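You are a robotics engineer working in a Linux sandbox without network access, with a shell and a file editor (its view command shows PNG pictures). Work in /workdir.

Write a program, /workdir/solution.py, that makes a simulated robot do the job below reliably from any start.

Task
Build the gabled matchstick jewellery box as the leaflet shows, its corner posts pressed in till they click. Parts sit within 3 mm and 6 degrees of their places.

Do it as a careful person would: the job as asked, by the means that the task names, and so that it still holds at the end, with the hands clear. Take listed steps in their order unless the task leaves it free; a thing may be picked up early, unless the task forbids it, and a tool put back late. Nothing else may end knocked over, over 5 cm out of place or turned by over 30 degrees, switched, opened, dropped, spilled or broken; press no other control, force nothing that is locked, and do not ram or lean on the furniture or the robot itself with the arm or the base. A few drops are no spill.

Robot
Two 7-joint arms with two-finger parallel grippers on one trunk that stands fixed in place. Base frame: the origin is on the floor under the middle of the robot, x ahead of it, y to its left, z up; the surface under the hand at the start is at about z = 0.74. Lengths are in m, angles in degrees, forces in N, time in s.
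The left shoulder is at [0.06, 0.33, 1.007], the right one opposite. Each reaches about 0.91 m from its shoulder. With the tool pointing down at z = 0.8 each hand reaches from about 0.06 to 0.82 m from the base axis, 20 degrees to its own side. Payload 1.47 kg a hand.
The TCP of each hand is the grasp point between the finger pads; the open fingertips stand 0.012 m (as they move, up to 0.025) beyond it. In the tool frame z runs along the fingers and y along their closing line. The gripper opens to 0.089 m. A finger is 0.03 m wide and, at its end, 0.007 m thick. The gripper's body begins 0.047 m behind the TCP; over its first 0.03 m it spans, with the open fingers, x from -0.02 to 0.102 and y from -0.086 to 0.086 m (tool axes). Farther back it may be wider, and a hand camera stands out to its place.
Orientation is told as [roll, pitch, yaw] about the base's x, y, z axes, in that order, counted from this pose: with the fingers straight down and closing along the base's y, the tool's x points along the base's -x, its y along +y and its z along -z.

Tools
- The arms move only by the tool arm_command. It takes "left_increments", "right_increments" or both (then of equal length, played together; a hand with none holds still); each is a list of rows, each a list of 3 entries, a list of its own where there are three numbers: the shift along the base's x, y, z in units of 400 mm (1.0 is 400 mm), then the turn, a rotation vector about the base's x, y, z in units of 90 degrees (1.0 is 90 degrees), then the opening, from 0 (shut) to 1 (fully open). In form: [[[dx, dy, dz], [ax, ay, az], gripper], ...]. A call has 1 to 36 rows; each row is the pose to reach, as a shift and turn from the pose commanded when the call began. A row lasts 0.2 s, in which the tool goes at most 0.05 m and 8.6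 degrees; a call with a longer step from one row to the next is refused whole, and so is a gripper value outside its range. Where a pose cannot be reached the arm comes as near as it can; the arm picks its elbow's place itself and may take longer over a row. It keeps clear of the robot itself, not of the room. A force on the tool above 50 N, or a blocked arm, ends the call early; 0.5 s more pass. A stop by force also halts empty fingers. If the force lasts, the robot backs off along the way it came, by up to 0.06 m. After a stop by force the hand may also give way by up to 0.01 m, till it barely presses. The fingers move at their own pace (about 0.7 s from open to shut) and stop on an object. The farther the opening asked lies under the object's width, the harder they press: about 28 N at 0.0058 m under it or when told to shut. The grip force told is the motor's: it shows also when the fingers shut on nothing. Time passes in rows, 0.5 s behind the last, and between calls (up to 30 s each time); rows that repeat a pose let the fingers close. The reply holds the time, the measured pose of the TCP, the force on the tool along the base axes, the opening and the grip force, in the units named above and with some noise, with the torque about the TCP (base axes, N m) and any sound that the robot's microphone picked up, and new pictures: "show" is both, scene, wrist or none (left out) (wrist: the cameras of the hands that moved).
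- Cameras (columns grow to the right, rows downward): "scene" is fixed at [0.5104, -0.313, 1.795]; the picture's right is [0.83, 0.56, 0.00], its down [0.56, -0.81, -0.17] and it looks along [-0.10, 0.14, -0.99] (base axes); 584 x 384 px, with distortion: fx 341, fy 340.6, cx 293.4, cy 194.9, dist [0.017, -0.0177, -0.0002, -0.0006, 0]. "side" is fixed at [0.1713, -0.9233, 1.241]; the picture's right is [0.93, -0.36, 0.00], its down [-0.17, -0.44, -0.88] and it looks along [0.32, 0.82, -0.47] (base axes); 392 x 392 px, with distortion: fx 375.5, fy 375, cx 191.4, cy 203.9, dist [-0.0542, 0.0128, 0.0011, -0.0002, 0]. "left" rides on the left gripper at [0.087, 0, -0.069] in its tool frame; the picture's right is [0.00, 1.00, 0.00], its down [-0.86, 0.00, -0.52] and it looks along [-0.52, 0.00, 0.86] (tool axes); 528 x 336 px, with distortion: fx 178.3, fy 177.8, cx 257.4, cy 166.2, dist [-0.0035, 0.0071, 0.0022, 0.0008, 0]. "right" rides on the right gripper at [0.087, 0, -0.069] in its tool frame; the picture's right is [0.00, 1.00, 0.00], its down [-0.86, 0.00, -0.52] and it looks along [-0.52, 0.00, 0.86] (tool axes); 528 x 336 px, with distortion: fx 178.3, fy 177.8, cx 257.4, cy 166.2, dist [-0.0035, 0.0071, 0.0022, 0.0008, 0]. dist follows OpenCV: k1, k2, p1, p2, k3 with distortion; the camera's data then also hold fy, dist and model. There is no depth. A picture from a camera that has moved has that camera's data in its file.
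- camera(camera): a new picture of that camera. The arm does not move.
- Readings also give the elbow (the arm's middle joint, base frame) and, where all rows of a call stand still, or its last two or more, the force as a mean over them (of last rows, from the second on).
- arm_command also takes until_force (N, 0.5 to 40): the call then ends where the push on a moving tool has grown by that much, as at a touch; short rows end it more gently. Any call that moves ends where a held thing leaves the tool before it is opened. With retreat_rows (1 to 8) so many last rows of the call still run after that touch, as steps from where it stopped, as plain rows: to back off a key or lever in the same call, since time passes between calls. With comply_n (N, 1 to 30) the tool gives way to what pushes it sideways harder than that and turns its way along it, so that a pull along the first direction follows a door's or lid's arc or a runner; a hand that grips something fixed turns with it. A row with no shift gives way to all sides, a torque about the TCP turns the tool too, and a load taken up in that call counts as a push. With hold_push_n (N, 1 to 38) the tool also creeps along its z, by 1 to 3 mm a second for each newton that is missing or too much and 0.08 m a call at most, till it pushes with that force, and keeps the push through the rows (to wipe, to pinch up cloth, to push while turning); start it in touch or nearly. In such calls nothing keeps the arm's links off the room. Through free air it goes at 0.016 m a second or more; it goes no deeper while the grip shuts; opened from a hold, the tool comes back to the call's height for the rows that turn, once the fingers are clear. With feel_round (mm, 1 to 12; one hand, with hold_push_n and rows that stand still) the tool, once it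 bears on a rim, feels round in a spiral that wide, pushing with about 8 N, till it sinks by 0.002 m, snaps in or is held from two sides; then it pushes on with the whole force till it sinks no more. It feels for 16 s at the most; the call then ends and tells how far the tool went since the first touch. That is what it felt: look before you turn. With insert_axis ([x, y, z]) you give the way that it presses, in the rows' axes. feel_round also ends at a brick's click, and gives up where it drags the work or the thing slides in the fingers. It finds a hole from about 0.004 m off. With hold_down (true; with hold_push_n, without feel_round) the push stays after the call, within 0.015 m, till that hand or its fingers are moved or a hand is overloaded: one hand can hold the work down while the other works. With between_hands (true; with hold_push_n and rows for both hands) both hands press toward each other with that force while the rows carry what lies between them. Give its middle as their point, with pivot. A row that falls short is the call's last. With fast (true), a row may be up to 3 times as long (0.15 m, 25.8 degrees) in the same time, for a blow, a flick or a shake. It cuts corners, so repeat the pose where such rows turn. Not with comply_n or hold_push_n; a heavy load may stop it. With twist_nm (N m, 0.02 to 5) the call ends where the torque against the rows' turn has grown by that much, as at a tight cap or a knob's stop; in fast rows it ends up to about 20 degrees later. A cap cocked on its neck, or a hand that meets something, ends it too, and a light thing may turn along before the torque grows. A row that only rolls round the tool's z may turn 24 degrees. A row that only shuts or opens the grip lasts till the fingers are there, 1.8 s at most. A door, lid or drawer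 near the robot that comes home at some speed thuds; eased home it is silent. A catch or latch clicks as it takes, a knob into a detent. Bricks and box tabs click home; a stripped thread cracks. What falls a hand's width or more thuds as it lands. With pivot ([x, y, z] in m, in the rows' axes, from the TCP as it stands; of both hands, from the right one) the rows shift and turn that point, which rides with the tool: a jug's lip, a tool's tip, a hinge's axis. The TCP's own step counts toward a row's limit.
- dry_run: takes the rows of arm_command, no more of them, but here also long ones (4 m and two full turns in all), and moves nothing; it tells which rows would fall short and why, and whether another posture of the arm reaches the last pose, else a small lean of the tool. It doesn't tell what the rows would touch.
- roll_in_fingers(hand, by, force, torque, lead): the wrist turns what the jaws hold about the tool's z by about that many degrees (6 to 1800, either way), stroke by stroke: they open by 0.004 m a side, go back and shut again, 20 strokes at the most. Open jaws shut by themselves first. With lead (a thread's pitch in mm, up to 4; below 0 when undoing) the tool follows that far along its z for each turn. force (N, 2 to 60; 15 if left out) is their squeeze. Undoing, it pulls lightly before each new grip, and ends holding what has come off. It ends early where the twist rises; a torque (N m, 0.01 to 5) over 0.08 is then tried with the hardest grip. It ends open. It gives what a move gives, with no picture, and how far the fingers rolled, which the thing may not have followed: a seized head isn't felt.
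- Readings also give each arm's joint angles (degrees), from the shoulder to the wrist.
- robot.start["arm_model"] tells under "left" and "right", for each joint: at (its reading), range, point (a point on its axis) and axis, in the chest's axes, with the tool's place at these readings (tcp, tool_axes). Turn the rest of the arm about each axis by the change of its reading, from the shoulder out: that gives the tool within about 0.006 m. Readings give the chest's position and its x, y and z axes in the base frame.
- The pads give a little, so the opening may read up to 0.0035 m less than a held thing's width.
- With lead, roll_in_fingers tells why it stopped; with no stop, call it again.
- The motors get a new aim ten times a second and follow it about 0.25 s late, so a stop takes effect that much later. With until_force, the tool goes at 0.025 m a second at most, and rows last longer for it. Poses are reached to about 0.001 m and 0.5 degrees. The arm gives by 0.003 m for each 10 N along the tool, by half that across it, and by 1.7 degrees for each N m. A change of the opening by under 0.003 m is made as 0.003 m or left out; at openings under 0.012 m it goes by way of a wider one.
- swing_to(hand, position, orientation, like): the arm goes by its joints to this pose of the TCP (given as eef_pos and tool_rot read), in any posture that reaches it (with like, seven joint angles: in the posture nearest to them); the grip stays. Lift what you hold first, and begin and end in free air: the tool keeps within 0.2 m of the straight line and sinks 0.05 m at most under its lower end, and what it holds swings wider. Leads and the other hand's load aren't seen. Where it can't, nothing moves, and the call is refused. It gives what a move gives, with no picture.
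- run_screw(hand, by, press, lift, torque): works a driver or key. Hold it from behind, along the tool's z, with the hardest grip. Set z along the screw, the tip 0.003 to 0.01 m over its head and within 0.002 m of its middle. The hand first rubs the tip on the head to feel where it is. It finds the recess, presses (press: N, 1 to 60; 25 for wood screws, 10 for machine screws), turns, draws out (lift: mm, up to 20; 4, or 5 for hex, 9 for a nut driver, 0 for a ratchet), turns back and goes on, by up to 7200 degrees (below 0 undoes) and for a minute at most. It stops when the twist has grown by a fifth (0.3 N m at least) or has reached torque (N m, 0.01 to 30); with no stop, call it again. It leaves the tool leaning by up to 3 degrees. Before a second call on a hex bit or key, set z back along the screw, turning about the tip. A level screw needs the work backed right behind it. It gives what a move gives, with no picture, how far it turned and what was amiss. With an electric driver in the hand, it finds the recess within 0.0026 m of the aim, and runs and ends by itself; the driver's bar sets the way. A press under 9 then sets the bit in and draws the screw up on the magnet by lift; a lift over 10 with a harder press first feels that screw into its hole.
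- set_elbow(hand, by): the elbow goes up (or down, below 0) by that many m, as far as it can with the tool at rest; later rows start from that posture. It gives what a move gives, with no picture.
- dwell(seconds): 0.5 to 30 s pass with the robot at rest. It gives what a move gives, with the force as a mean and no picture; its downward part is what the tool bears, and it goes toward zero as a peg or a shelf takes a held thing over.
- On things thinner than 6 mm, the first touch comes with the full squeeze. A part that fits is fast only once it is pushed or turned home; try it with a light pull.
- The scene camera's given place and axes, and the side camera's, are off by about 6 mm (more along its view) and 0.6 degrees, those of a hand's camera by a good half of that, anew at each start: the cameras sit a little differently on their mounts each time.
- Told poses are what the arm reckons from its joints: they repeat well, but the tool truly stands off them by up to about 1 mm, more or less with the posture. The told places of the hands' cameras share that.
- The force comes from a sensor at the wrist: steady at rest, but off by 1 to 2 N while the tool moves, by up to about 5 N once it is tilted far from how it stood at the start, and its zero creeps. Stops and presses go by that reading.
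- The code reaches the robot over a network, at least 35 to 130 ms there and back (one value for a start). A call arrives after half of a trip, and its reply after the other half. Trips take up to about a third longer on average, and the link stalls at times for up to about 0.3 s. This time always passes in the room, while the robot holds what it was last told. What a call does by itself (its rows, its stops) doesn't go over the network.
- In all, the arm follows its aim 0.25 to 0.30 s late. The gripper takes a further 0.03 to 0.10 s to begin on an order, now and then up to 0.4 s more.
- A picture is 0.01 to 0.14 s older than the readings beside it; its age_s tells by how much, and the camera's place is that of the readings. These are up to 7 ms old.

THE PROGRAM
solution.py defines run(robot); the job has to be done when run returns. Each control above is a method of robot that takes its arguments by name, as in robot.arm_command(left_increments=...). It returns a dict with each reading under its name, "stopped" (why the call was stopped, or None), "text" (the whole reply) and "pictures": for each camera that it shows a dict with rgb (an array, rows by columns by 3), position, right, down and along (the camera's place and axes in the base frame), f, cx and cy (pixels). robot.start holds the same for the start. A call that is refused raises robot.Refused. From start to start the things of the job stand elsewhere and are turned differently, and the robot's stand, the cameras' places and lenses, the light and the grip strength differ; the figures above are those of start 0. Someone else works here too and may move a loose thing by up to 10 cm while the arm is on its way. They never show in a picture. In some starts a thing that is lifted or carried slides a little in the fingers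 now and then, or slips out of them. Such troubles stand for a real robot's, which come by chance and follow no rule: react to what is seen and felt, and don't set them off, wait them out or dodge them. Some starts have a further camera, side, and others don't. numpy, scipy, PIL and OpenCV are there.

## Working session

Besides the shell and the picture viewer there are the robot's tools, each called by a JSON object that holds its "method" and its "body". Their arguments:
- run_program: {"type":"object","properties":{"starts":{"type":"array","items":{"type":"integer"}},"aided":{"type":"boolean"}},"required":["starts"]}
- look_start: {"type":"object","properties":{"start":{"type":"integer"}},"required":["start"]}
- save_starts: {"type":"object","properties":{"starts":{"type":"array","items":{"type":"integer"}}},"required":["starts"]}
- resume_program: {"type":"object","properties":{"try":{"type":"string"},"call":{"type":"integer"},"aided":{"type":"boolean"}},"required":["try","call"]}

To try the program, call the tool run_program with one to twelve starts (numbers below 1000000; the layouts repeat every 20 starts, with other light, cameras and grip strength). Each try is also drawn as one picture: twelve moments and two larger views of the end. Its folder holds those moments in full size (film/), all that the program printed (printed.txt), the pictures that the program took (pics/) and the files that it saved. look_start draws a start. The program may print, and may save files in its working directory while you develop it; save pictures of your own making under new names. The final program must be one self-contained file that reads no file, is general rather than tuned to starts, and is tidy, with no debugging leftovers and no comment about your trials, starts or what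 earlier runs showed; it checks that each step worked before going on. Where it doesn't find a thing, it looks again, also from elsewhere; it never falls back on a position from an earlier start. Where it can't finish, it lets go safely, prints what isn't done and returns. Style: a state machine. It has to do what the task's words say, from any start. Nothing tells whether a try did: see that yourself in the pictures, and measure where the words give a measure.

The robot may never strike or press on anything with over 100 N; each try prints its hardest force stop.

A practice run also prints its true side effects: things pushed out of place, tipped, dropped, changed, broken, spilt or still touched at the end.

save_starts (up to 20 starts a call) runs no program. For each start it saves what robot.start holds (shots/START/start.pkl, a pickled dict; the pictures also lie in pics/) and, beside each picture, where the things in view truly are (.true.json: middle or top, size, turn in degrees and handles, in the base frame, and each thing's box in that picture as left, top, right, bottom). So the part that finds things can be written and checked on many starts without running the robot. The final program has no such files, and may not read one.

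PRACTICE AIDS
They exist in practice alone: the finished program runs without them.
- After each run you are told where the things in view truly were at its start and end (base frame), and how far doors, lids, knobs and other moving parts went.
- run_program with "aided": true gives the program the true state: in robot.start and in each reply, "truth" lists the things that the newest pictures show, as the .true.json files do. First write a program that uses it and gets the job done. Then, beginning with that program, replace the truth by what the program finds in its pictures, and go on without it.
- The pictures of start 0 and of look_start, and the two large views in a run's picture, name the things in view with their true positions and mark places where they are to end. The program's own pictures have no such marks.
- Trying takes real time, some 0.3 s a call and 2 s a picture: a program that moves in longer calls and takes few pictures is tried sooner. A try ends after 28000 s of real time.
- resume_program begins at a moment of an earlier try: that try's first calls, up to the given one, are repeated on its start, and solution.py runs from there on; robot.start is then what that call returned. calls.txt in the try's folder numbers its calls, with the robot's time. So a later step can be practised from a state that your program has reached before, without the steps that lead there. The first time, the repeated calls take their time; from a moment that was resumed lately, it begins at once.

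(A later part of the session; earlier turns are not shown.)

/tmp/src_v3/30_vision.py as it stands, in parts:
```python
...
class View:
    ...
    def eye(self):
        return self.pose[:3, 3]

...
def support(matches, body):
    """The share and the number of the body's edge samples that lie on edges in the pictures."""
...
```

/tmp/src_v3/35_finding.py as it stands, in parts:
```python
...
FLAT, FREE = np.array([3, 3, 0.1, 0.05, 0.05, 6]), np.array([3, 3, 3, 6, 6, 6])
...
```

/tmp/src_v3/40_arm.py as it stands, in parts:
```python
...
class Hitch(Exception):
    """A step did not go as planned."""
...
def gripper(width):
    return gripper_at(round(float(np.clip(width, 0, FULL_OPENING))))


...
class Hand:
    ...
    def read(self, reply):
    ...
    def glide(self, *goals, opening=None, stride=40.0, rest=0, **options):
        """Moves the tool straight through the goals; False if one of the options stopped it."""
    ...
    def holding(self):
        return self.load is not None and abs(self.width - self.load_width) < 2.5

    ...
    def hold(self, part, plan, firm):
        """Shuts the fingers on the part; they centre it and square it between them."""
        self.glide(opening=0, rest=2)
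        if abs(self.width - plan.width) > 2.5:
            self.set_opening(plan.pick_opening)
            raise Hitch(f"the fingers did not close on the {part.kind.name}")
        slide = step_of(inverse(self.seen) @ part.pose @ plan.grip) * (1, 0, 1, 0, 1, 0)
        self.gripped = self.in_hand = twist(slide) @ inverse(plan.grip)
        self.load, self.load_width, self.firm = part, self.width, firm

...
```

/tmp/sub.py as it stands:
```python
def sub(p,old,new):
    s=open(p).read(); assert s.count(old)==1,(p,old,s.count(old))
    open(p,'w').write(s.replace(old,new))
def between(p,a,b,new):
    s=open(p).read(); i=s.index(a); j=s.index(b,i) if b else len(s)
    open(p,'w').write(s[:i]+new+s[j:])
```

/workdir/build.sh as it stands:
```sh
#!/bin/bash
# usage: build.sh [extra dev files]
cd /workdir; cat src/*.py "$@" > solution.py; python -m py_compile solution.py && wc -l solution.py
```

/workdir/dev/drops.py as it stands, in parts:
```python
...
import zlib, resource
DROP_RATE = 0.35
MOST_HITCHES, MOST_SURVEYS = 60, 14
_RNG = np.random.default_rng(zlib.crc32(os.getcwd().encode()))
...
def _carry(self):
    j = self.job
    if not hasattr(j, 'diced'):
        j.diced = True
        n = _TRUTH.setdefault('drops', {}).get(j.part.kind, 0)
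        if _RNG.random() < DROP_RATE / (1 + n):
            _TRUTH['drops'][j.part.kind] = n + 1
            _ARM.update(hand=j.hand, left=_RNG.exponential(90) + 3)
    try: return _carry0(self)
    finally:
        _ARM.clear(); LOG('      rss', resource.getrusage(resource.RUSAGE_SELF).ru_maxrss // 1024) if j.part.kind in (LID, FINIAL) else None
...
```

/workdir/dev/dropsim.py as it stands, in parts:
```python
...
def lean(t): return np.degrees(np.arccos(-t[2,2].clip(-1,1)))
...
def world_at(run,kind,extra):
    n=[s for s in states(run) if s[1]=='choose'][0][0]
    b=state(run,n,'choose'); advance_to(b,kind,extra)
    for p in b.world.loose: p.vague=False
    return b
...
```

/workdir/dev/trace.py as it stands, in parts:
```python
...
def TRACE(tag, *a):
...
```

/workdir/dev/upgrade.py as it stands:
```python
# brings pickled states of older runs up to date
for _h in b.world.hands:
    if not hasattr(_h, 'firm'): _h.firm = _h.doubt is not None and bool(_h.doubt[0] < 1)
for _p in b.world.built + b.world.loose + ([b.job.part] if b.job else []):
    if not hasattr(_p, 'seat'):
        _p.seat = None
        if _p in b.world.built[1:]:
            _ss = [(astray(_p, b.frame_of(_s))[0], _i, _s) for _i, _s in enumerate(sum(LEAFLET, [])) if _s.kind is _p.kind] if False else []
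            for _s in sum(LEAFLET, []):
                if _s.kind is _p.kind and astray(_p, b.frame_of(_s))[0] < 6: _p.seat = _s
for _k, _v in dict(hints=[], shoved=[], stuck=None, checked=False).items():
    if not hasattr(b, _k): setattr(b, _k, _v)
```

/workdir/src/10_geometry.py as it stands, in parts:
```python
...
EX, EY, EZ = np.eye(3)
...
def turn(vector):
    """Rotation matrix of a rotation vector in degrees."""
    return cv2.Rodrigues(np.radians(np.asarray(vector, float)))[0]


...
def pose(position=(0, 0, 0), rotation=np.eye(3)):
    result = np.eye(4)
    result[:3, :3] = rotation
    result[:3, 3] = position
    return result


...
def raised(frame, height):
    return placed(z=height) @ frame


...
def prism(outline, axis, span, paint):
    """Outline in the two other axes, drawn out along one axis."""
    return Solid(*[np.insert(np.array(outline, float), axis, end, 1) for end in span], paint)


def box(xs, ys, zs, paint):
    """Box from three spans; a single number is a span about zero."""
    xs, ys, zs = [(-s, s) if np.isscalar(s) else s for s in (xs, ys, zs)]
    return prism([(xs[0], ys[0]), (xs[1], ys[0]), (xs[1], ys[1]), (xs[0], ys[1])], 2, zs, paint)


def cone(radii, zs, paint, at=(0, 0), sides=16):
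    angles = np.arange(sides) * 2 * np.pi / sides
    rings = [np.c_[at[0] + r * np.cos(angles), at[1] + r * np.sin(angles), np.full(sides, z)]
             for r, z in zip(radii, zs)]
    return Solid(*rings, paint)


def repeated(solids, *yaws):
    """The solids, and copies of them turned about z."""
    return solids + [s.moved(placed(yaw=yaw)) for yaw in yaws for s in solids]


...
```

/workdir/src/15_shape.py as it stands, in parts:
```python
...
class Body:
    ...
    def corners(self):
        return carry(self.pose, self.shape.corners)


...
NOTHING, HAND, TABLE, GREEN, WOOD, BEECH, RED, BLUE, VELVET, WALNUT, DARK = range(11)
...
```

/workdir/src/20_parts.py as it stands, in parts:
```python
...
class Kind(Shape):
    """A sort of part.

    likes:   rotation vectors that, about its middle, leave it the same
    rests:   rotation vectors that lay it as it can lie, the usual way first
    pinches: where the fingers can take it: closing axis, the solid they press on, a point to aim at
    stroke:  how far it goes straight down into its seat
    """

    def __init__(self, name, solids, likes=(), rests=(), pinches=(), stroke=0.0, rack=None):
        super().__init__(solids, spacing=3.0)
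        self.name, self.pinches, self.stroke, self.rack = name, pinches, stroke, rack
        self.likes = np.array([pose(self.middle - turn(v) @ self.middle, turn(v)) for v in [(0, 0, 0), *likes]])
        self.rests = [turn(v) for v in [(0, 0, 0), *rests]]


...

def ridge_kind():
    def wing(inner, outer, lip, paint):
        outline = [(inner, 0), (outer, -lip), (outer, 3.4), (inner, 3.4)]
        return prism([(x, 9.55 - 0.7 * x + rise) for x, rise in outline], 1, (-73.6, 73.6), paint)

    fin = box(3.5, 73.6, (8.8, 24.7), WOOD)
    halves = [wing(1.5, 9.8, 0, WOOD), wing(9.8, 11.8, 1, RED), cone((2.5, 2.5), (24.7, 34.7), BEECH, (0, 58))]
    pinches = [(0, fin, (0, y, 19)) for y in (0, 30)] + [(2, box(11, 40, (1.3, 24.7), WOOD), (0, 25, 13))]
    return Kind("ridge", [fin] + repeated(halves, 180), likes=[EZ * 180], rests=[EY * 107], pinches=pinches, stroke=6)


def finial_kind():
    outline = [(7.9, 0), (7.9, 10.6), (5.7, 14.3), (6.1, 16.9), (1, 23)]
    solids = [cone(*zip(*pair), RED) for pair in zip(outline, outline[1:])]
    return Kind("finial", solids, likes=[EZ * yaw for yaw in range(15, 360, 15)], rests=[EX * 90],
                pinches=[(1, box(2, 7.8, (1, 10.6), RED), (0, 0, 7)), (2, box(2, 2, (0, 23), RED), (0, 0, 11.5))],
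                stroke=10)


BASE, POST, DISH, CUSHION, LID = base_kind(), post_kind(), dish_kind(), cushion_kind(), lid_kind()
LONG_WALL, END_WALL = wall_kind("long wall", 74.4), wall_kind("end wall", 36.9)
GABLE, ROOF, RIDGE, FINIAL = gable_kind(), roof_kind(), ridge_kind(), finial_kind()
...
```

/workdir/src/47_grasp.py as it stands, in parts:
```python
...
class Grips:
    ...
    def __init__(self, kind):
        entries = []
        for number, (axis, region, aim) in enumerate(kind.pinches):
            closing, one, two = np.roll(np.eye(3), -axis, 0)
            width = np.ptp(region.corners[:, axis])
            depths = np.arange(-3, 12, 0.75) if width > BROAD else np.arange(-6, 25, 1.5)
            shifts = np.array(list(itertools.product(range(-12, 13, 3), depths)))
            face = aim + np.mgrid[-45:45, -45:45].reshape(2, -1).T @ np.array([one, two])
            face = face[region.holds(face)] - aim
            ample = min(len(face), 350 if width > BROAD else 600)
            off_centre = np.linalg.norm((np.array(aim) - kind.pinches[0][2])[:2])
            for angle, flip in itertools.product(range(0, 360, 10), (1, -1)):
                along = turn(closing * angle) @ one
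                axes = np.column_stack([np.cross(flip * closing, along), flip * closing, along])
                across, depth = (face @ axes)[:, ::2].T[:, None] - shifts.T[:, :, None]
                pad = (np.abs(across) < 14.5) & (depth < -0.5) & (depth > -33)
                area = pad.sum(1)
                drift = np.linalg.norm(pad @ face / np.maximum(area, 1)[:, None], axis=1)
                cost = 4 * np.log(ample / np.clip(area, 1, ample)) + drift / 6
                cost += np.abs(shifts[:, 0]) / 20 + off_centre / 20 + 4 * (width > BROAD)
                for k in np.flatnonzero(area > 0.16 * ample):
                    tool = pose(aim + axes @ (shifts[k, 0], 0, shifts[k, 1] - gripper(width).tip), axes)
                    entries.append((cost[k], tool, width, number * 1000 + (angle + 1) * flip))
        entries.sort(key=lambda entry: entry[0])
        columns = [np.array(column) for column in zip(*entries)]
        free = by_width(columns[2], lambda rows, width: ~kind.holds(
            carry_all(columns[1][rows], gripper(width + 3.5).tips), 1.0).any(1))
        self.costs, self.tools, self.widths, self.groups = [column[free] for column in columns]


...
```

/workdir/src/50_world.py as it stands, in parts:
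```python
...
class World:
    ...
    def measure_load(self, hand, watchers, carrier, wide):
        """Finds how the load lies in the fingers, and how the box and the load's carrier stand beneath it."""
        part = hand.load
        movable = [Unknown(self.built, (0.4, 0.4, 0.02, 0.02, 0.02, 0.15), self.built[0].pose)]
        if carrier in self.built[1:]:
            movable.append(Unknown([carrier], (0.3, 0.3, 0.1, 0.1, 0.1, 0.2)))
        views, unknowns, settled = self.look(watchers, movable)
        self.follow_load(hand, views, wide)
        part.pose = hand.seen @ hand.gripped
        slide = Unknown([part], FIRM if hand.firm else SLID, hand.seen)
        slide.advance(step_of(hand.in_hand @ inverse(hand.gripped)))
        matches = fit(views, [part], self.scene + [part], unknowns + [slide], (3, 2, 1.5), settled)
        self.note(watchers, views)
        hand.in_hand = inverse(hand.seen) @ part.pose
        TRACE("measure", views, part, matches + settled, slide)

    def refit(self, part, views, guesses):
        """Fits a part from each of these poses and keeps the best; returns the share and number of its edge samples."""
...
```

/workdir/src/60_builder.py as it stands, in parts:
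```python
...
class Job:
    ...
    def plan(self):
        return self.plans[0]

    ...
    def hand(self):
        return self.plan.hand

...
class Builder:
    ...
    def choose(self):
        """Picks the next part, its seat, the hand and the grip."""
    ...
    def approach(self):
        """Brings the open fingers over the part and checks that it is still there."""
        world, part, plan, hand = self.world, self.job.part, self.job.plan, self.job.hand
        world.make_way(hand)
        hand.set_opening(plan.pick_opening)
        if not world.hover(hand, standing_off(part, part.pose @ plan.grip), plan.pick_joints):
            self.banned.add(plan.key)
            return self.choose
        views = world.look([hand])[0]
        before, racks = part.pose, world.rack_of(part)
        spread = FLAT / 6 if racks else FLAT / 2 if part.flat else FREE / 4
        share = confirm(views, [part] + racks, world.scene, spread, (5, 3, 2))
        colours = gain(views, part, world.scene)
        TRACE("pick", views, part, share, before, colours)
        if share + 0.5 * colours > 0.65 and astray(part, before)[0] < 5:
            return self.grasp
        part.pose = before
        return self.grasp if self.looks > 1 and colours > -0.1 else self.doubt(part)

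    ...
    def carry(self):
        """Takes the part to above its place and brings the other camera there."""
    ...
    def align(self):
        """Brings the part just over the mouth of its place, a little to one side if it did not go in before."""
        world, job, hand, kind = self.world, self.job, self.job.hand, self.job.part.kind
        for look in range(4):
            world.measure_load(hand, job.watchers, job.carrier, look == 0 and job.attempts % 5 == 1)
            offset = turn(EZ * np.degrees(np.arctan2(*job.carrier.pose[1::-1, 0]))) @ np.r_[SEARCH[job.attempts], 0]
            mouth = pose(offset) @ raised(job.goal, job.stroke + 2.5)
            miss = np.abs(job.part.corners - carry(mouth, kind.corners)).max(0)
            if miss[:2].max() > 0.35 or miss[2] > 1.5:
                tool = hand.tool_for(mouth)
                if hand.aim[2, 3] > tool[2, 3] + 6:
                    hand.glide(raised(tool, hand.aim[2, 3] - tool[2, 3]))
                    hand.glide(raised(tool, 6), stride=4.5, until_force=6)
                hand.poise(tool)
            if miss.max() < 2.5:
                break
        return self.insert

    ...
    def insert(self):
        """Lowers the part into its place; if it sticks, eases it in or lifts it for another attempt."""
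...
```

```bash
cd /workdir && python - <<'E'
import sys; sys.path.insert(0,'/tmp')
from sub import *
between('src/20_parts.py',"def ridge_kind():","def finial_kind",'''def ridge_kind():
    fin, blade = box(3.5, 73.6, (8.8, 24.7), WOOD), box((-7, 2.3), 73, 1.7, WOOD)
    halves = [prism([(1.5, 8.5), (9.8, 2.7), (9.8, 6.1), (1.5, 11.9)], 1, (-73.6, 73.6), WOOD),
              prism([(9.8, 2.7), (11.8, 1.8), (11.8, 4.7), (9.8, 6.1)], 1, (-73.6, 73.6), RED),
              box((9.5, 9.8), 0.15, (0.3, 0.6), WOOD), cone((2.5, 2.5), (24.7, 34.7), BEECH, (0, 58))]
    pinches = [(0, fin, (0, y, 19)) for y in (0, 30)]
    pinches += [(2, blade, (-3, y, 0), pose((9.8, 0, 4), turn(EY * 35))) for y in (30, -30)]
    return Kind("ridge", [fin] + repeated(halves, 180), likes=[EZ * 180], rests=[EY * 107], pinches=pinches, stroke=6)


''')
sub('src/20_parts.py',"        self.name, self.pinches, self.stroke, self.rack = name, pinches, stroke, rack\n","        self.name, self.stroke, self.rack = name, stroke, rack\n        self.pinches = [(*pinch, np.eye(4))[:4] for pinch in pinches]\n")
sub('src/20_parts.py',"a point to aim at\n","a point to aim at,\n             and the frame of these if it is not the part's own\n")
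sub('src/47_grasp.py',"(axis, region, aim) in","(axis, region, aim, frame) in")
sub('src/47_grasp.py',"tool = pose(aim + axes","tool = frame @ pose(aim + axes")
sub('src/40_arm.py',"abs(self.width - self.load_width) < 2.5","abs(self.width - self.load_width) < min(2.5, self.load_width / 2)")
sub('src/40_arm.py',"        if abs(self.width - plan.width) > 2.5:\n","        TRACE(\"width\", self.width, plan.width)\n        if abs(self.width - plan.width) > min(2.5, 0.7 * plan.width):\n")
sub('src/60_builder.py',"FLAT / 2 if part.flat else FREE / 4","FLAT / 2 if part.flat else FREE / (4, 4, 20, 4, 4, 4)")
sub('src/60_builder.py',"                    hand.glide(raised(tool, 6), stride=4.5, until_force=6)\n","                    if not hand.glide(raised(tool, 6), stride=4.5, until_force=6):\n                        raise Hitch(f\"the {kind.name} met something over its place\")\n")
sub('src/50_world.py',"        TRACE(\"measure\", views, part, matches + settled, slide)\n","        TRACE(\"measure\", views, part, matches + settled, slide)\n        TRACE(\"carrier\", support(settled, carrier))\n")
E
cat > /tmp/lying.py <<'E'
exec(open('/workdir/dev/dropsim.py').read().split("if __name__")[0])
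for run in ('021_start19','020_start2','021_start6'):
  for yaw in (0,50,110,200,290):
    b=world_at(run,RIDGE,0); w=b.world; part=[p for p in w.loose if p.kind is RIDGE][0]
    R=turn(EZ*yaw)@RIDGE.rests[1]; m=part.middle
    if yaw in (50,110,290): m=carry(w.board.pose,(-10,-250,0))
    part.pose=pose(np.r_[m[:2]-R[:2]@RIDGE.middle,751-(RIDGE.corners@R[2]).min()],R)
    t=time.time(); nxt=b.choose(); job=b.job
    print(run,yaw,'%.0fs'%(time.time()-t),nxt.__name__,job and ' | '.join('%s w%.1f c%.1f lean %.0f/%.0f tip %s open %.0f'%(p.hand.name,p.width,p.cost,lean(p.pick@p.grip),lean(p.put@p.grip),carry(p.grip,EZ*gripper(p.width).tip).round(1),p.pick_opening) for p in job.plans),flush=True)
E
python /tmp/lying.py
```

```text
021_start19 0 4s approach right w3.4 c6.5 lean 18/61 tip [ 4.9 30.   7.4] open 19 | left w7.0 c4.2 lean 69/0 tip [ 0.  30.  11.5] open 25
021_start19 50 2s approach right w3.4 c8.0 lean 18/61 tip [ 6.1 24.   6.6] open 19 | left w7.0 c4.2 lean 69/0 tip [ 0.  30.  11.5] open 25
021_start19 110 2s approach right w3.4 c9.1 lean 18/61 tip [ 7.3 36.   5.7] open 19 | left w7.0 c3.2 lean 69/0 tip [ 0.   3.  11.5] open 25
021_start19 200 2s approach right w3.4 c7.2 lean 18/61 tip [  6.1 -30.    6.6] open 19 | left w7.0 c4.1 lean 69/0 tip [ 0.  30.  11.5] open 25
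021_start19 290 2s approach left w3.4 c9.4 lean 18/74 tip [ 7.3 36.   5.7] open 19 | right w7.0 c3.4 lean 56/0 tip [ 0.   3.  11.5] open 25
020_start2 0 2s approach right w3.4 c8.7 lean 18/76 tip [ 7.3 30.   5.7] open 19 | left w7.0 c7.7 lean 59/30 tip [ 0.  0. 19.] open 25
020_start2 50 2s approach right w3.4 c7.7 lean 18/59 tip [  6.1 -33.    6.6] open 19 | left w7.0 c7.9 lean 71/30 tip [ 0.  0. 19.] open 25
020_start2 110 2s approach right w3.4 c8.3 lean 18/76 tip [ 7.3 30.   5.7] open 19 | left w7.0 c7.7 lean 59/30 tip [ 0.  0. 19.] open 25
020_start2 200 2s approach right w3.4 c11.5 lean 21/75 tip [ 8.2 24.1  5.1] open 19 | left w7.0 c8.5 lean 59/30 tip [ 0.  23.3 19.4] open 25
020_start2 290 2s approach right w3.4 c8.4 lean 18/59 tip [  7.3 -30.    5.7] open 19 | left w7.0 c7.9 lean 71/30 tip [ 0.  0. 19.] open 25
021_start6 0 2s approach right w3.4 c8.5 lean 18/61 tip [  6.1 -36.    6.6] open 19 | left w7.0 c3.1 lean 69/0 tip [ 0.   3.  11.5] open 25
021_start6 50 2s approach right w3.4 c7.9 lean 18/61 tip [  6.1 -27.    6.6] open 19 | left w7.0 c4.1 lean 69/0 tip [ 0.  30.  11.5] open 25
021_start6 110 2s approach right w3.4 c9.2 lean 18/64 tip [ 7.3 36.   5.7] open 19 | left w7.0 c3.2 lean 68/0 tip [ 0.   3.  11.5] open 25
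021_start6 200 2s approach right w3.4 c7.2 lean 18/61 tip [  6.1 -30.    6.6] open 19 | left w7.0 c4.1 lean 69/0 tip [ 0.  30.  11.5] open 25
021_start6 290 2s approach left w3.4 c9.9 lean 18/45 tip [ 7.3 39.   5.7] open 19 | right w7.0 c2.6 lean 83/0 tip [ 0.  -0.  11.5] open 25
```

```bash
cd /workdir && python - <<'E'
import sys; sys.path.insert(0,'/tmp')
from sub import *
sub('dev/drops.py',"DROP_RATE = 0.35\n","DROP_RATE = {POST: 0.06, DISH: 0.1, CUSHION: 0.2, LONG_WALL: 0.45, END_WALL: 0.4, LID: 0.3, GABLE: 0.45, ROOF: 0.3, RIDGE: 0.7, FINIAL: 0.35}\n")
sub('dev/drops.py',"DROP_RATE / (1 + n)","DROP_RATE[j.part.kind] / (1 + 2 * n)")
sub('dev/drops.py',"_RNG.exponential(90) + 3","_RNG.exponential(90) + 10")
E
./build.sh dev/trace.py dev/drops.py
```

```text
2586 solution.py
```

{"method": "run_program", "body": {"starts": [28,30,32,34,36,37,38,22], "aided": true}}

```text
start 28: the program ran to its end; ended at 1848 s after 1218 calls; force stops 0; side effects: none; picture: runs/024_start28/film.png
truly, at the start (base frame, m): ring cushion middle [0.315, -0.345, 0.763], turned 118.0 degrees; earring dish middle [0.348, -0.207, 0.763], turned 38.0 degrees; earring dish middle [0.275, -0.278, 0.758], turned 0.0 degrees; long wall middle [0.577, 0.295, 0.788], turned -90.0 degrees; long wall middle [0.53, 0.295, 0.788], turned -90.0 degrees; end wall middle [0.483, 0.35, 0.788], turned -90.0 degrees; end wall middle [0.483, 0.24, 0.788], turned -90.0 degrees; lid board middle [0.362, 0.025, 0.769], turned -90.0 degrees; gable end middle [0.382, 0.3, 0.778], turned -90.0 degrees; gable end middle [0.434, 0.3, 0.778], turned 90.0 degrees; roof panel middle [0.437, -0.2, 0.762], turned -90.0 degrees; roof panel middle [0.549, -0.2, 0.762], turned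 90.0 degrees; ridge middle [0.512, -0.343, 0.769], turned 0.0 degrees; finial middle [0.438, -0.309, 0.762], turned 3.0 degrees; finial middle [0.497, -0.3, 0.762], turned 41.0 degrees; corner post middle [0.323, 0.395, 0.794], turned -90.0 degrees
truly, at the end (base frame, m): ring cushion middle [0.519, 0.025, 0.769], turned 90.0 degrees; earring dish middle [0.519, 0.073, 0.769], turned 91.0 degrees; earring dish middle [0.519, -0.021, 0.769], turned 90.0 degrees; long wall middle [0.561, 0.026, 0.804], turned -90.0 degrees; long wall middle [0.477, 0.025, 0.804], turned 90.0 degrees; end wall middle [0.519, 0.105, 0.804], turned -179.0 degrees; end wall middle [0.52, -0.055, 0.804], turned 0.0 degrees; lid board middle [0.519, 0.025, 0.857], turned -90.0 degrees; gable end middle [0.519, 0.098, 0.874], turned -180.0 degrees; gable end middle [0.519, -0.05, 0.874], turned 0.0 degrees; roof panel middle [0.482, 0.024, 0.877], turned -90.0 degrees; roof panel middle [0.556, 0.024, 0.877], turned 90.0 degrees; ridge middle [0.519, 0.024, 0.905], turned 90.0 degrees; finial middle [0.519, -0.034, 0.923], turned 107.0 degrees; finial middle [0.518, 0.082, 0.923], turned 22.0 degrees; corner post middle [0.477, -0.055, 0.8], turned 90.0 degrees
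Hitch: the post has left the fingers.
Hitch: the long wall has left the fingers.
Hitch: the end wall has left the fingers.
Hitch: the lid has left the fingers.
Hitch: the ridge has left the fingers.
Hitch: the finial has left the fingers.
END #1214 3145s hitches 6 left 0

start 30: the program ran to its end; ended at 1600 s after 885 calls; force stops 0; side effects: none; picture: runs/024_start30/film.png
truly, at the start (base frame, m): ring cushion middle [0.432, -0.133, 0.763], turned -90.0 degrees; earring dish middle [0.407, -0.202, 0.763], turned -177.0 degrees; earring dish middle [0.382, -0.371, 0.762], turned 113.0 degrees; long wall middle [0.677, 0.295, 0.788], turned -90.0 degrees; long wall middle [0.63, 0.295, 0.788], turned -90.0 degrees; end wall middle [0.583, 0.35, 0.788], turned -90.0 degrees; end wall middle [0.583, 0.24, 0.788], turned -90.0 degrees; lid board middle [0.462, 0.025, 0.769], turned -90.0 degrees; gable end middle [0.482, 0.3, 0.778], turned -90.0 degrees; gable end middle [0.534, 0.3, 0.778], turned 90.0 degrees; roof panel middle [0.537, -0.2, 0.762], turned -90.0 degrees; roof panel middle [0.649, -0.2, 0.762], turned 90.0 degrees; ridge middle [0.633, -0.349, 0.769], turned -33.0 degrees; finial middle [0.463, -0.179, 0.762], turned -147.0 degrees; finial middle [0.484, -0.309, 0.762], turned -86.0 degrees; corner post middle [0.423, 0.395, 0.794], turned -90.0 degrees
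truly, at the end (base frame, m): ring cushion middle [0.618, 0.025, 0.769], turned 90.0 degrees; earring dish middle [0.618, 0.072, 0.769], turned -90.0 degrees; earring dish middle [0.618, -0.022, 0.769], turned 90.0 degrees; long wall middle [0.66, 0.025, 0.804], turned -90.0 degrees; long wall middle [0.575, 0.025, 0.804], turned 90.0 degrees; end wall middle [0.618, 0.105, 0.804], turned -180.0 degrees; end wall middle [0.662, 0.177, 0.754], turned -115.0 degrees; lid board middle [0.461, 0.025, 0.769], turned -90.0 degrees; gable end middle [0.481, 0.3, 0.778], turned -90.0 degrees; gable end middle [0.533, 0.3, 0.778], turned 90.0 degrees; roof panel middle [0.537, -0.2, 0.762], turned -90.0 degrees; roof panel middle [0.649, -0.2, 0.762], turned 90.0 degrees; ridge middle [0.633, -0.349, 0.769], turned -33.0 degrees; finial middle [0.463, -0.179, 0.763], turned -147.0 degrees; finial middle [0.484, -0.309, 0.763], turned -86.0 degrees; corner post middle [0.661, -0.055, 0.8], turned -90.0 degrees
Hitch: the end wall has left the fingers.
Not done: end wall, lid, gable, gable, roof panel, roof panel, ridge, finial, finial
END #885 2916s hitches 1 left 9

start 32: the program ran to its end; ended at 1788 s after 1252 calls; force stops 0; side effects: none; picture: runs/024_start32/film.png
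truly, at the start (base frame, m): ring cushion middle [0.414, -0.12, 0.763], turned 3.0 degrees; earring dish middle [0.367, -0.22, 0.763], turned -2.0 degrees; earring dish middle [0.462, -0.365, 0.763], turned 115.0 degrees; long wall middle [0.627, 0.295, 0.788], turned -90.0 degrees; long wall middle [0.58, 0.295, 0.788], turned -90.0 degrees; end wall middle [0.533, 0.35, 0.788], turned -90.0 degrees; end wall middle [0.533, 0.24, 0.788], turned -90.0 degrees; lid board middle [0.412, 0.025, 0.769], turned -90.0 degrees; gable end middle [0.432, 0.3, 0.778], turned -90.0 degrees; gable end middle [0.484, 0.3, 0.778], turned 90.0 degrees; roof panel middle [0.487, -0.2, 0.762], turned -90.0 degrees; roof panel middle [0.599, -0.2, 0.762], turned 90.0 degrees; ridge middle [0.644, -0.349, 0.769], turned -4.0 degrees; finial middle [0.321, -0.273, 0.747], turned -96.0 degrees; finial middle [0.548, -0.369, 0.762], turned 6.0 degrees; corner post middle [0.373, 0.395, 0.794], turned -90.0 degrees
truly, at the end (base frame, m): ring cushion middle [0.569, 0.025, 0.769], turned 90.0 degrees; earring dish middle [0.569, 0.072, 0.769], turned 90.0 degrees; earring dish middle [0.569, -0.022, 0.769], turned 90.0 degrees; long wall middle [0.611, 0.025, 0.804], turned -90.0 degrees; long wall middle [0.526, 0.025, 0.804], turned -90.0 degrees; end wall middle [0.569, 0.105, 0.804], turned -180.0 degrees; end wall middle [0.569, -0.055, 0.804], turned 0.0 degrees; lid board middle [0.569, 0.025, 0.857], turned -90.0 degrees; gable end middle [0.569, 0.098, 0.874], turned -180.0 degrees; gable end middle [0.57, -0.05, 0.874], turned 0.0 degrees; roof panel middle [0.532, 0.024, 0.877], turned -90.0 degrees; roof panel middle [0.606, 0.025, 0.877], turned 90.0 degrees; ridge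 middle [0.569, 0.023, 0.905], turned -90.0 degrees; finial middle [0.569, 0.081, 0.923], turned -82.0 degrees; finial middle [0.57, -0.035, 0.923], turned 143.0 degrees; corner post middle [0.526, 0.105, 0.8], turned -90.0 degrees
Hitch: the gable has left the fingers.
Hitch: the roof panel has left the fingers.
Hitch: the finial has left the fingers.
END #1252 3219s hitches 3 left 0

start 34: the program ran to its end; ended at 2539 s after 1724 calls; force stops 0; side effects: none; picture: runs/024_start34/film.png
truly, at the start (base frame, m): ring cushion middle [0.297, -0.173, 0.763], turned -27.0 degrees; earring dish middle [0.332, -0.257, 0.763], turned -90.0 degrees; earring dish middle [0.325, -0.346, 0.763], turned 94.0 degrees; long wall middle [0.577, 0.245, 0.788], turned -90.0 degrees; long wall middle [0.53, 0.245, 0.788], turned -90.0 degrees; end wall middle [0.483, 0.3, 0.788], turned -90.0 degrees; end wall middle [0.483, 0.19, 0.788], turned -90.0 degrees; lid board middle [0.362, -0.025, 0.769], turned -90.0 degrees; gable end middle [0.382, 0.25, 0.778], turned -90.0 degrees; gable end middle [0.434, 0.25, 0.778], turned 90.0 degrees; roof panel middle [0.437, -0.25, 0.762], turned -90.0 degrees; roof panel middle [0.59, -0.315, 0.762], turned -6.0 degrees; ridge middle [0.512, -0.393, 0.769], turned 0.0 degrees; finial middle [0.402, -0.351, 0.762], turned -72.0 degrees; finial middle [0.536, -0.429, 0.762], turned -4.0 degrees; corner post middle [0.323, 0.345, 0.794], turned -90.0 degrees
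truly, at the end (base frame, m): ring cushion middle [0.522, -0.024, 0.769], turned -90.0 degrees; earring dish middle [0.521, -0.071, 0.769], turned 90.0 degrees; earring dish middle [0.522, 0.023, 0.769], turned 90.0 degrees; long wall middle [0.479, -0.024, 0.805], turned 90.0 degrees; long wall middle [0.564, -0.025, 0.804], turned -90.0 degrees; end wall middle [0.523, 0.055, 0.804], turned 180.0 degrees; end wall middle [0.522, -0.104, 0.804], turned 179.0 degrees; lid board middle [0.521, -0.025, 0.857], turned -91.0 degrees; gable end middle [0.522, 0.049, 0.874], turned 179.0 degrees; gable end middle [0.52, -0.098, 0.874], turned -1.0 degrees; roof panel middle [0.484, -0.024, 0.877], turned -91.0 degrees; roof panel middle [0.558, -0.025, 0.877], turned 89.0 degrees; ridge middle [0.521, -0.025, 0.905], turned 89.0 degrees; finial middle [0.522, 0.033, 0.923], turned -159.0 degrees; finial middle [0.521, -0.083, 0.923], turned 81.0 degrees; corner post middle [0.48, 0.056, 0.8], turned 90.0 degrees
Hitch: the post has left the fingers.
Hitch: the cushion has left the fingers.
Hitch: the long wall has left the fingers.
Hitch: the end wall has left the fingers.
Hitch: the end wall has left the fingers.
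Hitch: the lid has left the fingers.
Hitch: the roof panel has left the fingers.
Hitch: the roof panel has left the fingers.
Hitch: the ridge has left the fingers.
Hitch: the finial has left the fingers.
The ridge has left its place.
END #1724 4475s hitches 10 left 0

start 36: the program ran to its end; ended at 2018 s after 1242 calls; force stops 0; side effects: none; picture: runs/024_start36/film.png
truly, at the start (base frame, m): ring cushion middle [0.355, -0.28, 0.763], turned -18.0 degrees; earring dish middle [0.273, -0.527, 0.758], turned 6.0 degrees; earring dish middle [0.276, -0.455, 0.758], turned -180.0 degrees; long wall middle [0.577, 0.145, 0.788], turned -90.0 degrees; long wall middle [0.53, 0.145, 0.788], turned -90.0 degrees; end wall middle [0.483, 0.2, 0.788], turned -90.0 degrees; end wall middle [0.483, 0.09, 0.788], turned -90.0 degrees; lid board middle [0.362, -0.125, 0.769], turned -90.0 degrees; gable end middle [0.382, 0.15, 0.778], turned -90.0 degrees; gable end middle [0.434, 0.15, 0.778], turned 90.0 degrees; roof panel middle [0.437, -0.35, 0.762], turned -90.0 degrees; roof panel middle [0.549, -0.35, 0.762], turned 90.0 degrees; ridge middle [0.604, -0.501, 0.769], turned 41.0 degrees; finial middle [0.327, -0.363, 0.762], turned 43.0 degrees; finial middle [0.334, -0.507, 0.763], turned 149.0 degrees; corner post middle [0.323, 0.245, 0.794], turned -90.0 degrees
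truly, at the end (base frame, m): ring cushion middle [0.519, -0.124, 0.769], turned -90.0 degrees; earring dish middle [0.52, -0.077, 0.769], turned 90.0 degrees; earring dish middle [0.519, -0.171, 0.769], turned -90.0 degrees; long wall middle [0.477, -0.124, 0.804], turned -90.0 degrees; long wall middle [0.562, -0.124, 0.804], turned -90.0 degrees; end wall middle [0.519, -0.045, 0.804], turned 180.0 degrees; end wall middle [0.519, -0.204, 0.804], turned -180.0 degrees; lid board middle [0.519, -0.125, 0.857], turned 90.0 degrees; gable end middle [0.518, -0.051, 0.874], turned 180.0 degrees; gable end middle [0.519, -0.198, 0.874], turned 0.0 degrees; roof panel middle [0.556, -0.125, 0.877], turned 90.0 degrees; roof panel middle [0.628, -0.193, 0.757], turned 76.0 degrees; ridge middle [0.611, -0.507, 0.768], turned 35.0 degrees; finial middle [0.327, -0.363, 0.763], turned 43.0 degrees; finial middle [0.334, -0.507, 0.763], turned 149.0 degrees; corner post middle [0.477, -0.205, 0.8], turned -90.0 degrees
Hitch: the long wall has left the fingers.
Hitch: the roof panel has left the fingers.
Not done: roof panel, ridge, finial, finial
END #1242 3462s hitches 2 left 4

start 37: the program ran to its end; ended at 2343 s after 1605 calls; force stops 0; side effects: none; picture: runs/024_start37/film.png
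truly, at the start (base frame, m): ring cushion middle [0.355, -0.131, 0.763], turned -172.0 degrees; earring dish middle [0.324, -0.368, 0.759], turned -81.0 degrees; earring dish middle [0.371, -0.219, 0.763], turned -62.0 degrees; long wall middle [0.627, 0.295, 0.788], turned -90.0 degrees; long wall middle [0.58, 0.295, 0.788], turned -90.0 degrees; end wall middle [0.533, 0.35, 0.788], turned -90.0 degrees; end wall middle [0.533, 0.24, 0.788], turned -90.0 degrees; lid board middle [0.412, 0.025, 0.769], turned -90.0 degrees; gable end middle [0.432, 0.3, 0.778], turned -90.0 degrees; gable end middle [0.484, 0.3, 0.778], turned 90.0 degrees; roof panel middle [0.487, -0.2, 0.762], turned -90.0 degrees; roof panel middle [0.599, -0.2, 0.762], turned 90.0 degrees; ridge middle [0.598, -0.314, 0.769], turned 175.0 degrees; finial middle [0.536, -0.384, 0.762], turned 55.0 degrees; finial middle [0.342, -0.292, 0.762], turned -127.0 degrees; corner post middle [0.373, 0.395, 0.794], turned -90.0 degrees
truly, at the end (base frame, m): ring cushion middle [0.569, 0.025, 0.769], turned -90.0 degrees; earring dish middle [0.569, -0.023, 0.769], turned -90.0 degrees; earring dish middle [0.569, 0.072, 0.769], turned -90.0 degrees; long wall middle [0.611, 0.024, 0.804], turned -90.0 degrees; long wall middle [0.526, 0.025, 0.804], turned 90.0 degrees; end wall middle [0.569, 0.105, 0.804], turned -180.0 degrees; end wall middle [0.569, -0.055, 0.804], turned 0.0 degrees; lid board middle [0.569, 0.025, 0.857], turned -90.0 degrees; gable end middle [0.569, 0.099, 0.874], turned -180.0 degrees; gable end middle [0.569, -0.049, 0.874], turned 0.0 degrees; roof panel middle [0.531, 0.026, 0.877], turned -90.0 degrees; roof panel middle [0.606, 0.026, 0.877], turned 90.0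 degrees; ridge middle [0.569, 0.027, 0.905], turned -90.0 degrees; finial middle [0.568, -0.031, 0.923], turned 143.0 degrees; finial middle [0.569, 0.085, 0.923], turned -112.0 degrees; corner post middle [0.526, -0.055, 0.8], turned -89.0 degrees
Hitch: the long wall has left the fingers.
Hitch: the long wall did not go in.
Hitch: the finial has left the fingers.
Hitch: the finial has left the fingers.
END #1605 3986s hitches 4 left 0

start 38: the program ran to its end; ended at 1663 s after 944 calls; force stops 0; side effects: none; picture: runs/024_start38/film.png
truly, at the start (base frame, m): ring cushion middle [0.389, -0.209, 0.763], turned 35.0 degrees; earring dish middle [0.556, -0.417, 0.763], turned 105.0 degrees; earring dish middle [0.432, -0.354, 0.763], turned 22.0 degrees; long wall middle [0.677, 0.245, 0.788], turned -90.0 degrees; long wall middle [0.63, 0.245, 0.788], turned -90.0 degrees; end wall middle [0.583, 0.3, 0.788], turned -90.0 degrees; end wall middle [0.583, 0.19, 0.788], turned -90.0 degrees; lid board middle [0.469, -0.014, 0.769], turned 92.0 degrees; gable end middle [0.482, 0.25, 0.778], turned -90.0 degrees; gable end middle [0.534, 0.25, 0.778], turned 90.0 degrees; roof panel middle [0.537, -0.25, 0.762], turned -90.0 degrees; roof panel middle [0.634, -0.222, 0.762], turned 87.0 degrees; ridge middle [0.64, -0.387, 0.769], turned 65.0 degrees; finial middle [0.493, -0.418, 0.762], turned 50.0 degrees; finial middle [0.552, -0.149, 0.762], turned 107.0 degrees; corner post middle [0.423, 0.345, 0.794], turned -90.0 degrees
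truly, at the end (base frame, m): ring cushion middle [0.616, -0.024, 0.769], turned 91.0 degrees; earring dish middle [0.617, -0.071, 0.769], turned 91.0 degrees; earring dish middle [0.617, 0.022, 0.769], turned 91.0 degrees; long wall middle [0.748, 0.173, 0.743], turned -90.0 degrees; long wall middle [0.659, -0.024, 0.804], turned 91.0 degrees; end wall middle [0.578, 0.3, 0.789], turned -90.0 degrees; end wall middle [0.578, 0.19, 0.789], turned -90.0 degrees; lid board middle [0.467, -0.014, 0.769], turned 92.0 degrees; gable end middle [0.479, 0.25, 0.778], turned -90.0 degrees; gable end middle [0.531, 0.25, 0.778], turned 90.0 degrees; roof panel middle [0.536, -0.25, 0.762], turned -90.0 degrees; roof panel middle [0.633, -0.221, 0.762], turned 87.0 degrees; ridge middle [0.64, -0.387, 0.769], turned 64.0 degrees; finial middle [0.493, -0.418, 0.763], turned 50.0 degrees; finial middle [0.551, -0.149, 0.762], turned 107.0 degrees; corner post middle [0.575, -0.105, 0.8], turned -179.0 degrees
Hitch: the long wall has left the fingers.
Hitch: the long wall has left the fingers.
Hitch: the fingers did not close on the long wall.
Not done: long wall, end wall, end wall, lid, gable, gable, roof panel, roof panel, ridge, finial, finial
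END #944 2782s hitches 3 left 11

start 22: the program ran to its end; ended at 918 s after 604 calls; force stops 0; side effects: none; picture: runs/024_start22/film.png
truly, at the start (base frame, m): ring cushion middle [0.553, -0.179, 0.763], turned 38.0 degrees; earring dish middle [0.512, -0.258, 0.763], turned -112.0 degrees; earring dish middle [0.532, -0.327, 0.763], turned -90.0 degrees; long wall middle [0.777, 0.245, 0.788], turned -90.0 degrees; long wall middle [0.73, 0.245, 0.788], turned -90.0 degrees; end wall middle [0.683, 0.3, 0.788], turned -90.0 degrees; end wall middle [0.683, 0.19, 0.788], turned -90.0 degrees; lid board middle [0.562, -0.025, 0.769], turned -90.0 degrees; gable end middle [0.582, 0.25, 0.778], turned -90.0 degrees; gable end middle [0.634, 0.25, 0.778], turned 90.0 degrees; roof panel middle [0.637, -0.25, 0.762], turned -90.0 degrees; roof panel middle [0.749, -0.25, 0.762], turned 90.0 degrees; ridge middle [0.712, -0.393, 0.769], turned 0.0 degrees; finial middle [0.509, -0.369, 0.762], turned -46.0 degrees; finial middle [0.553, -0.374, 0.762], turned 42.0 degrees; corner post middle [0.523, 0.345, 0.794], turned -90.0 degrees
truly, at the end (base frame, m): ring cushion middle [0.719, -0.024, 0.769], turned 90.0 degrees; earring dish middle [0.718, 0.023, 0.769], turned 90.0 degrees; earring dish middle [0.719, -0.072, 0.769], turned -90.0 degrees; long wall middle [0.78, 0.245, 0.794], turned -90.0 degrees; long wall middle [0.761, -0.024, 0.804], turned -90.0 degrees; end wall middle [0.683, 0.3, 0.788], turned -90.0 degrees; end wall middle [0.683, 0.19, 0.788], turned -90.0 degrees; lid board middle [0.562, -0.025, 0.769], turned -90.0 degrees; gable end middle [0.582, 0.25, 0.778], turned -90.0 degrees; gable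 end middle [0.634, 0.25, 0.778], turned 90.0 degrees; roof panel middle [0.637, -0.25, 0.762], turned -90.0 degrees; roof panel middle [0.749, -0.25, 0.762], turned 90.0 degrees; ridge middle [0.712, -0.393, 0.769], turned 0.0 degrees; finial middle [0.509, -0.369, 0.763], turned -46.0 degrees; finial middle [0.553, -0.374, 0.763], turned 42.0 degrees; corner post middle [0.676, 0.055, 0.8], turned -90.0 degrees
Hitch: there is no way over for the dish.
Hitch: the long wall has left the fingers.
Hitch: the left hand did not get where it was sent.
Hitch: the left hand found no way aside.
Hitch: the left hand found no way aside.
Hitch: the left hand found no way aside.
Hitch: the left hand found no way aside.
Hitch: the left hand found no way aside.
Hitch: the left hand found no way aside.
Hitch: the left hand found no way aside.
Hitch: the left hand found no way aside.
Hitch: the left hand found no way aside.
Hitch: the left hand found no way aside.
Hitch: the left hand found no way aside.
Hitch: the left hand found no way aside.
Hitch: the left hand found no way aside.
Hitch: the left hand found no way aside.
Hitch: the left hand found no way aside.
Not done: long wall, end wall, end wall, lid, gable, gable, roof panel, roof panel, ridge, finial, finial
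END #603 1700s hitches 17 left 11
```

```bash
cd /workdir && ls && wc -l src/*.py && cat dev/brief.sh && cat build.sh rs.sh && ls runs | tail -20
```

```text
__pycache__
build.sh
dev
pics
rs.sh
runs
shots
solution.py
src
start0
v
    10 src/00_head.py
   153 src/10_geometry.py
    59 src/15_shape.py
   180 src/20_parts.py
   240 src/30_vision.py
   242 src/35_finding.py
   291 src/40_arm.py
    95 src/45_space.py
   249 src/47_grasp.py
    60 src/48_shove.py
   379 src/50_world.py
   459 src/60_builder.py
  2417 total
#!/bin/bash
# brief.sh RUN [from call] [to call]
awk -v a=${2:-0} -v b=${3:-99999} '/^#/{n=substr($1,2)+0} n>=a && n<=b' /workdir/runs/$1/log.txt | grep -v "^#.* \(grasp\|carry\|release\|verify\|insert\|align.*\) *$" | cut -c1-${W:-200}
#!/bin/bash
# usage: build.sh [extra dev files]
cd /workdir; cat src/*.py "$@" > solution.py; python -m py_compile solution.py && wc -l solution.py
#!/bin/bash
# usage: rs.sh RUN CALL_state [extra dev files]   builds a dev solution that resumes from a saved state
cd /workdir; echo "RESUME='/workdir/runs/$1/st/$2.pkl'" > dev/_resume.py; ls runs/$1/st/$2.pkl; shift 2; ./build.sh dev/trace.py dev/_resume.py "$@"
019_start9
020_start1
020_start13
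020_start15
020_start2
021_start11
021_start19
021_start3
021_start4
021_start6
022_start11
023_start11
024_start22
024_start28
024_start30
024_start32
024_start34
024_start36
024_start37
024_start38
```

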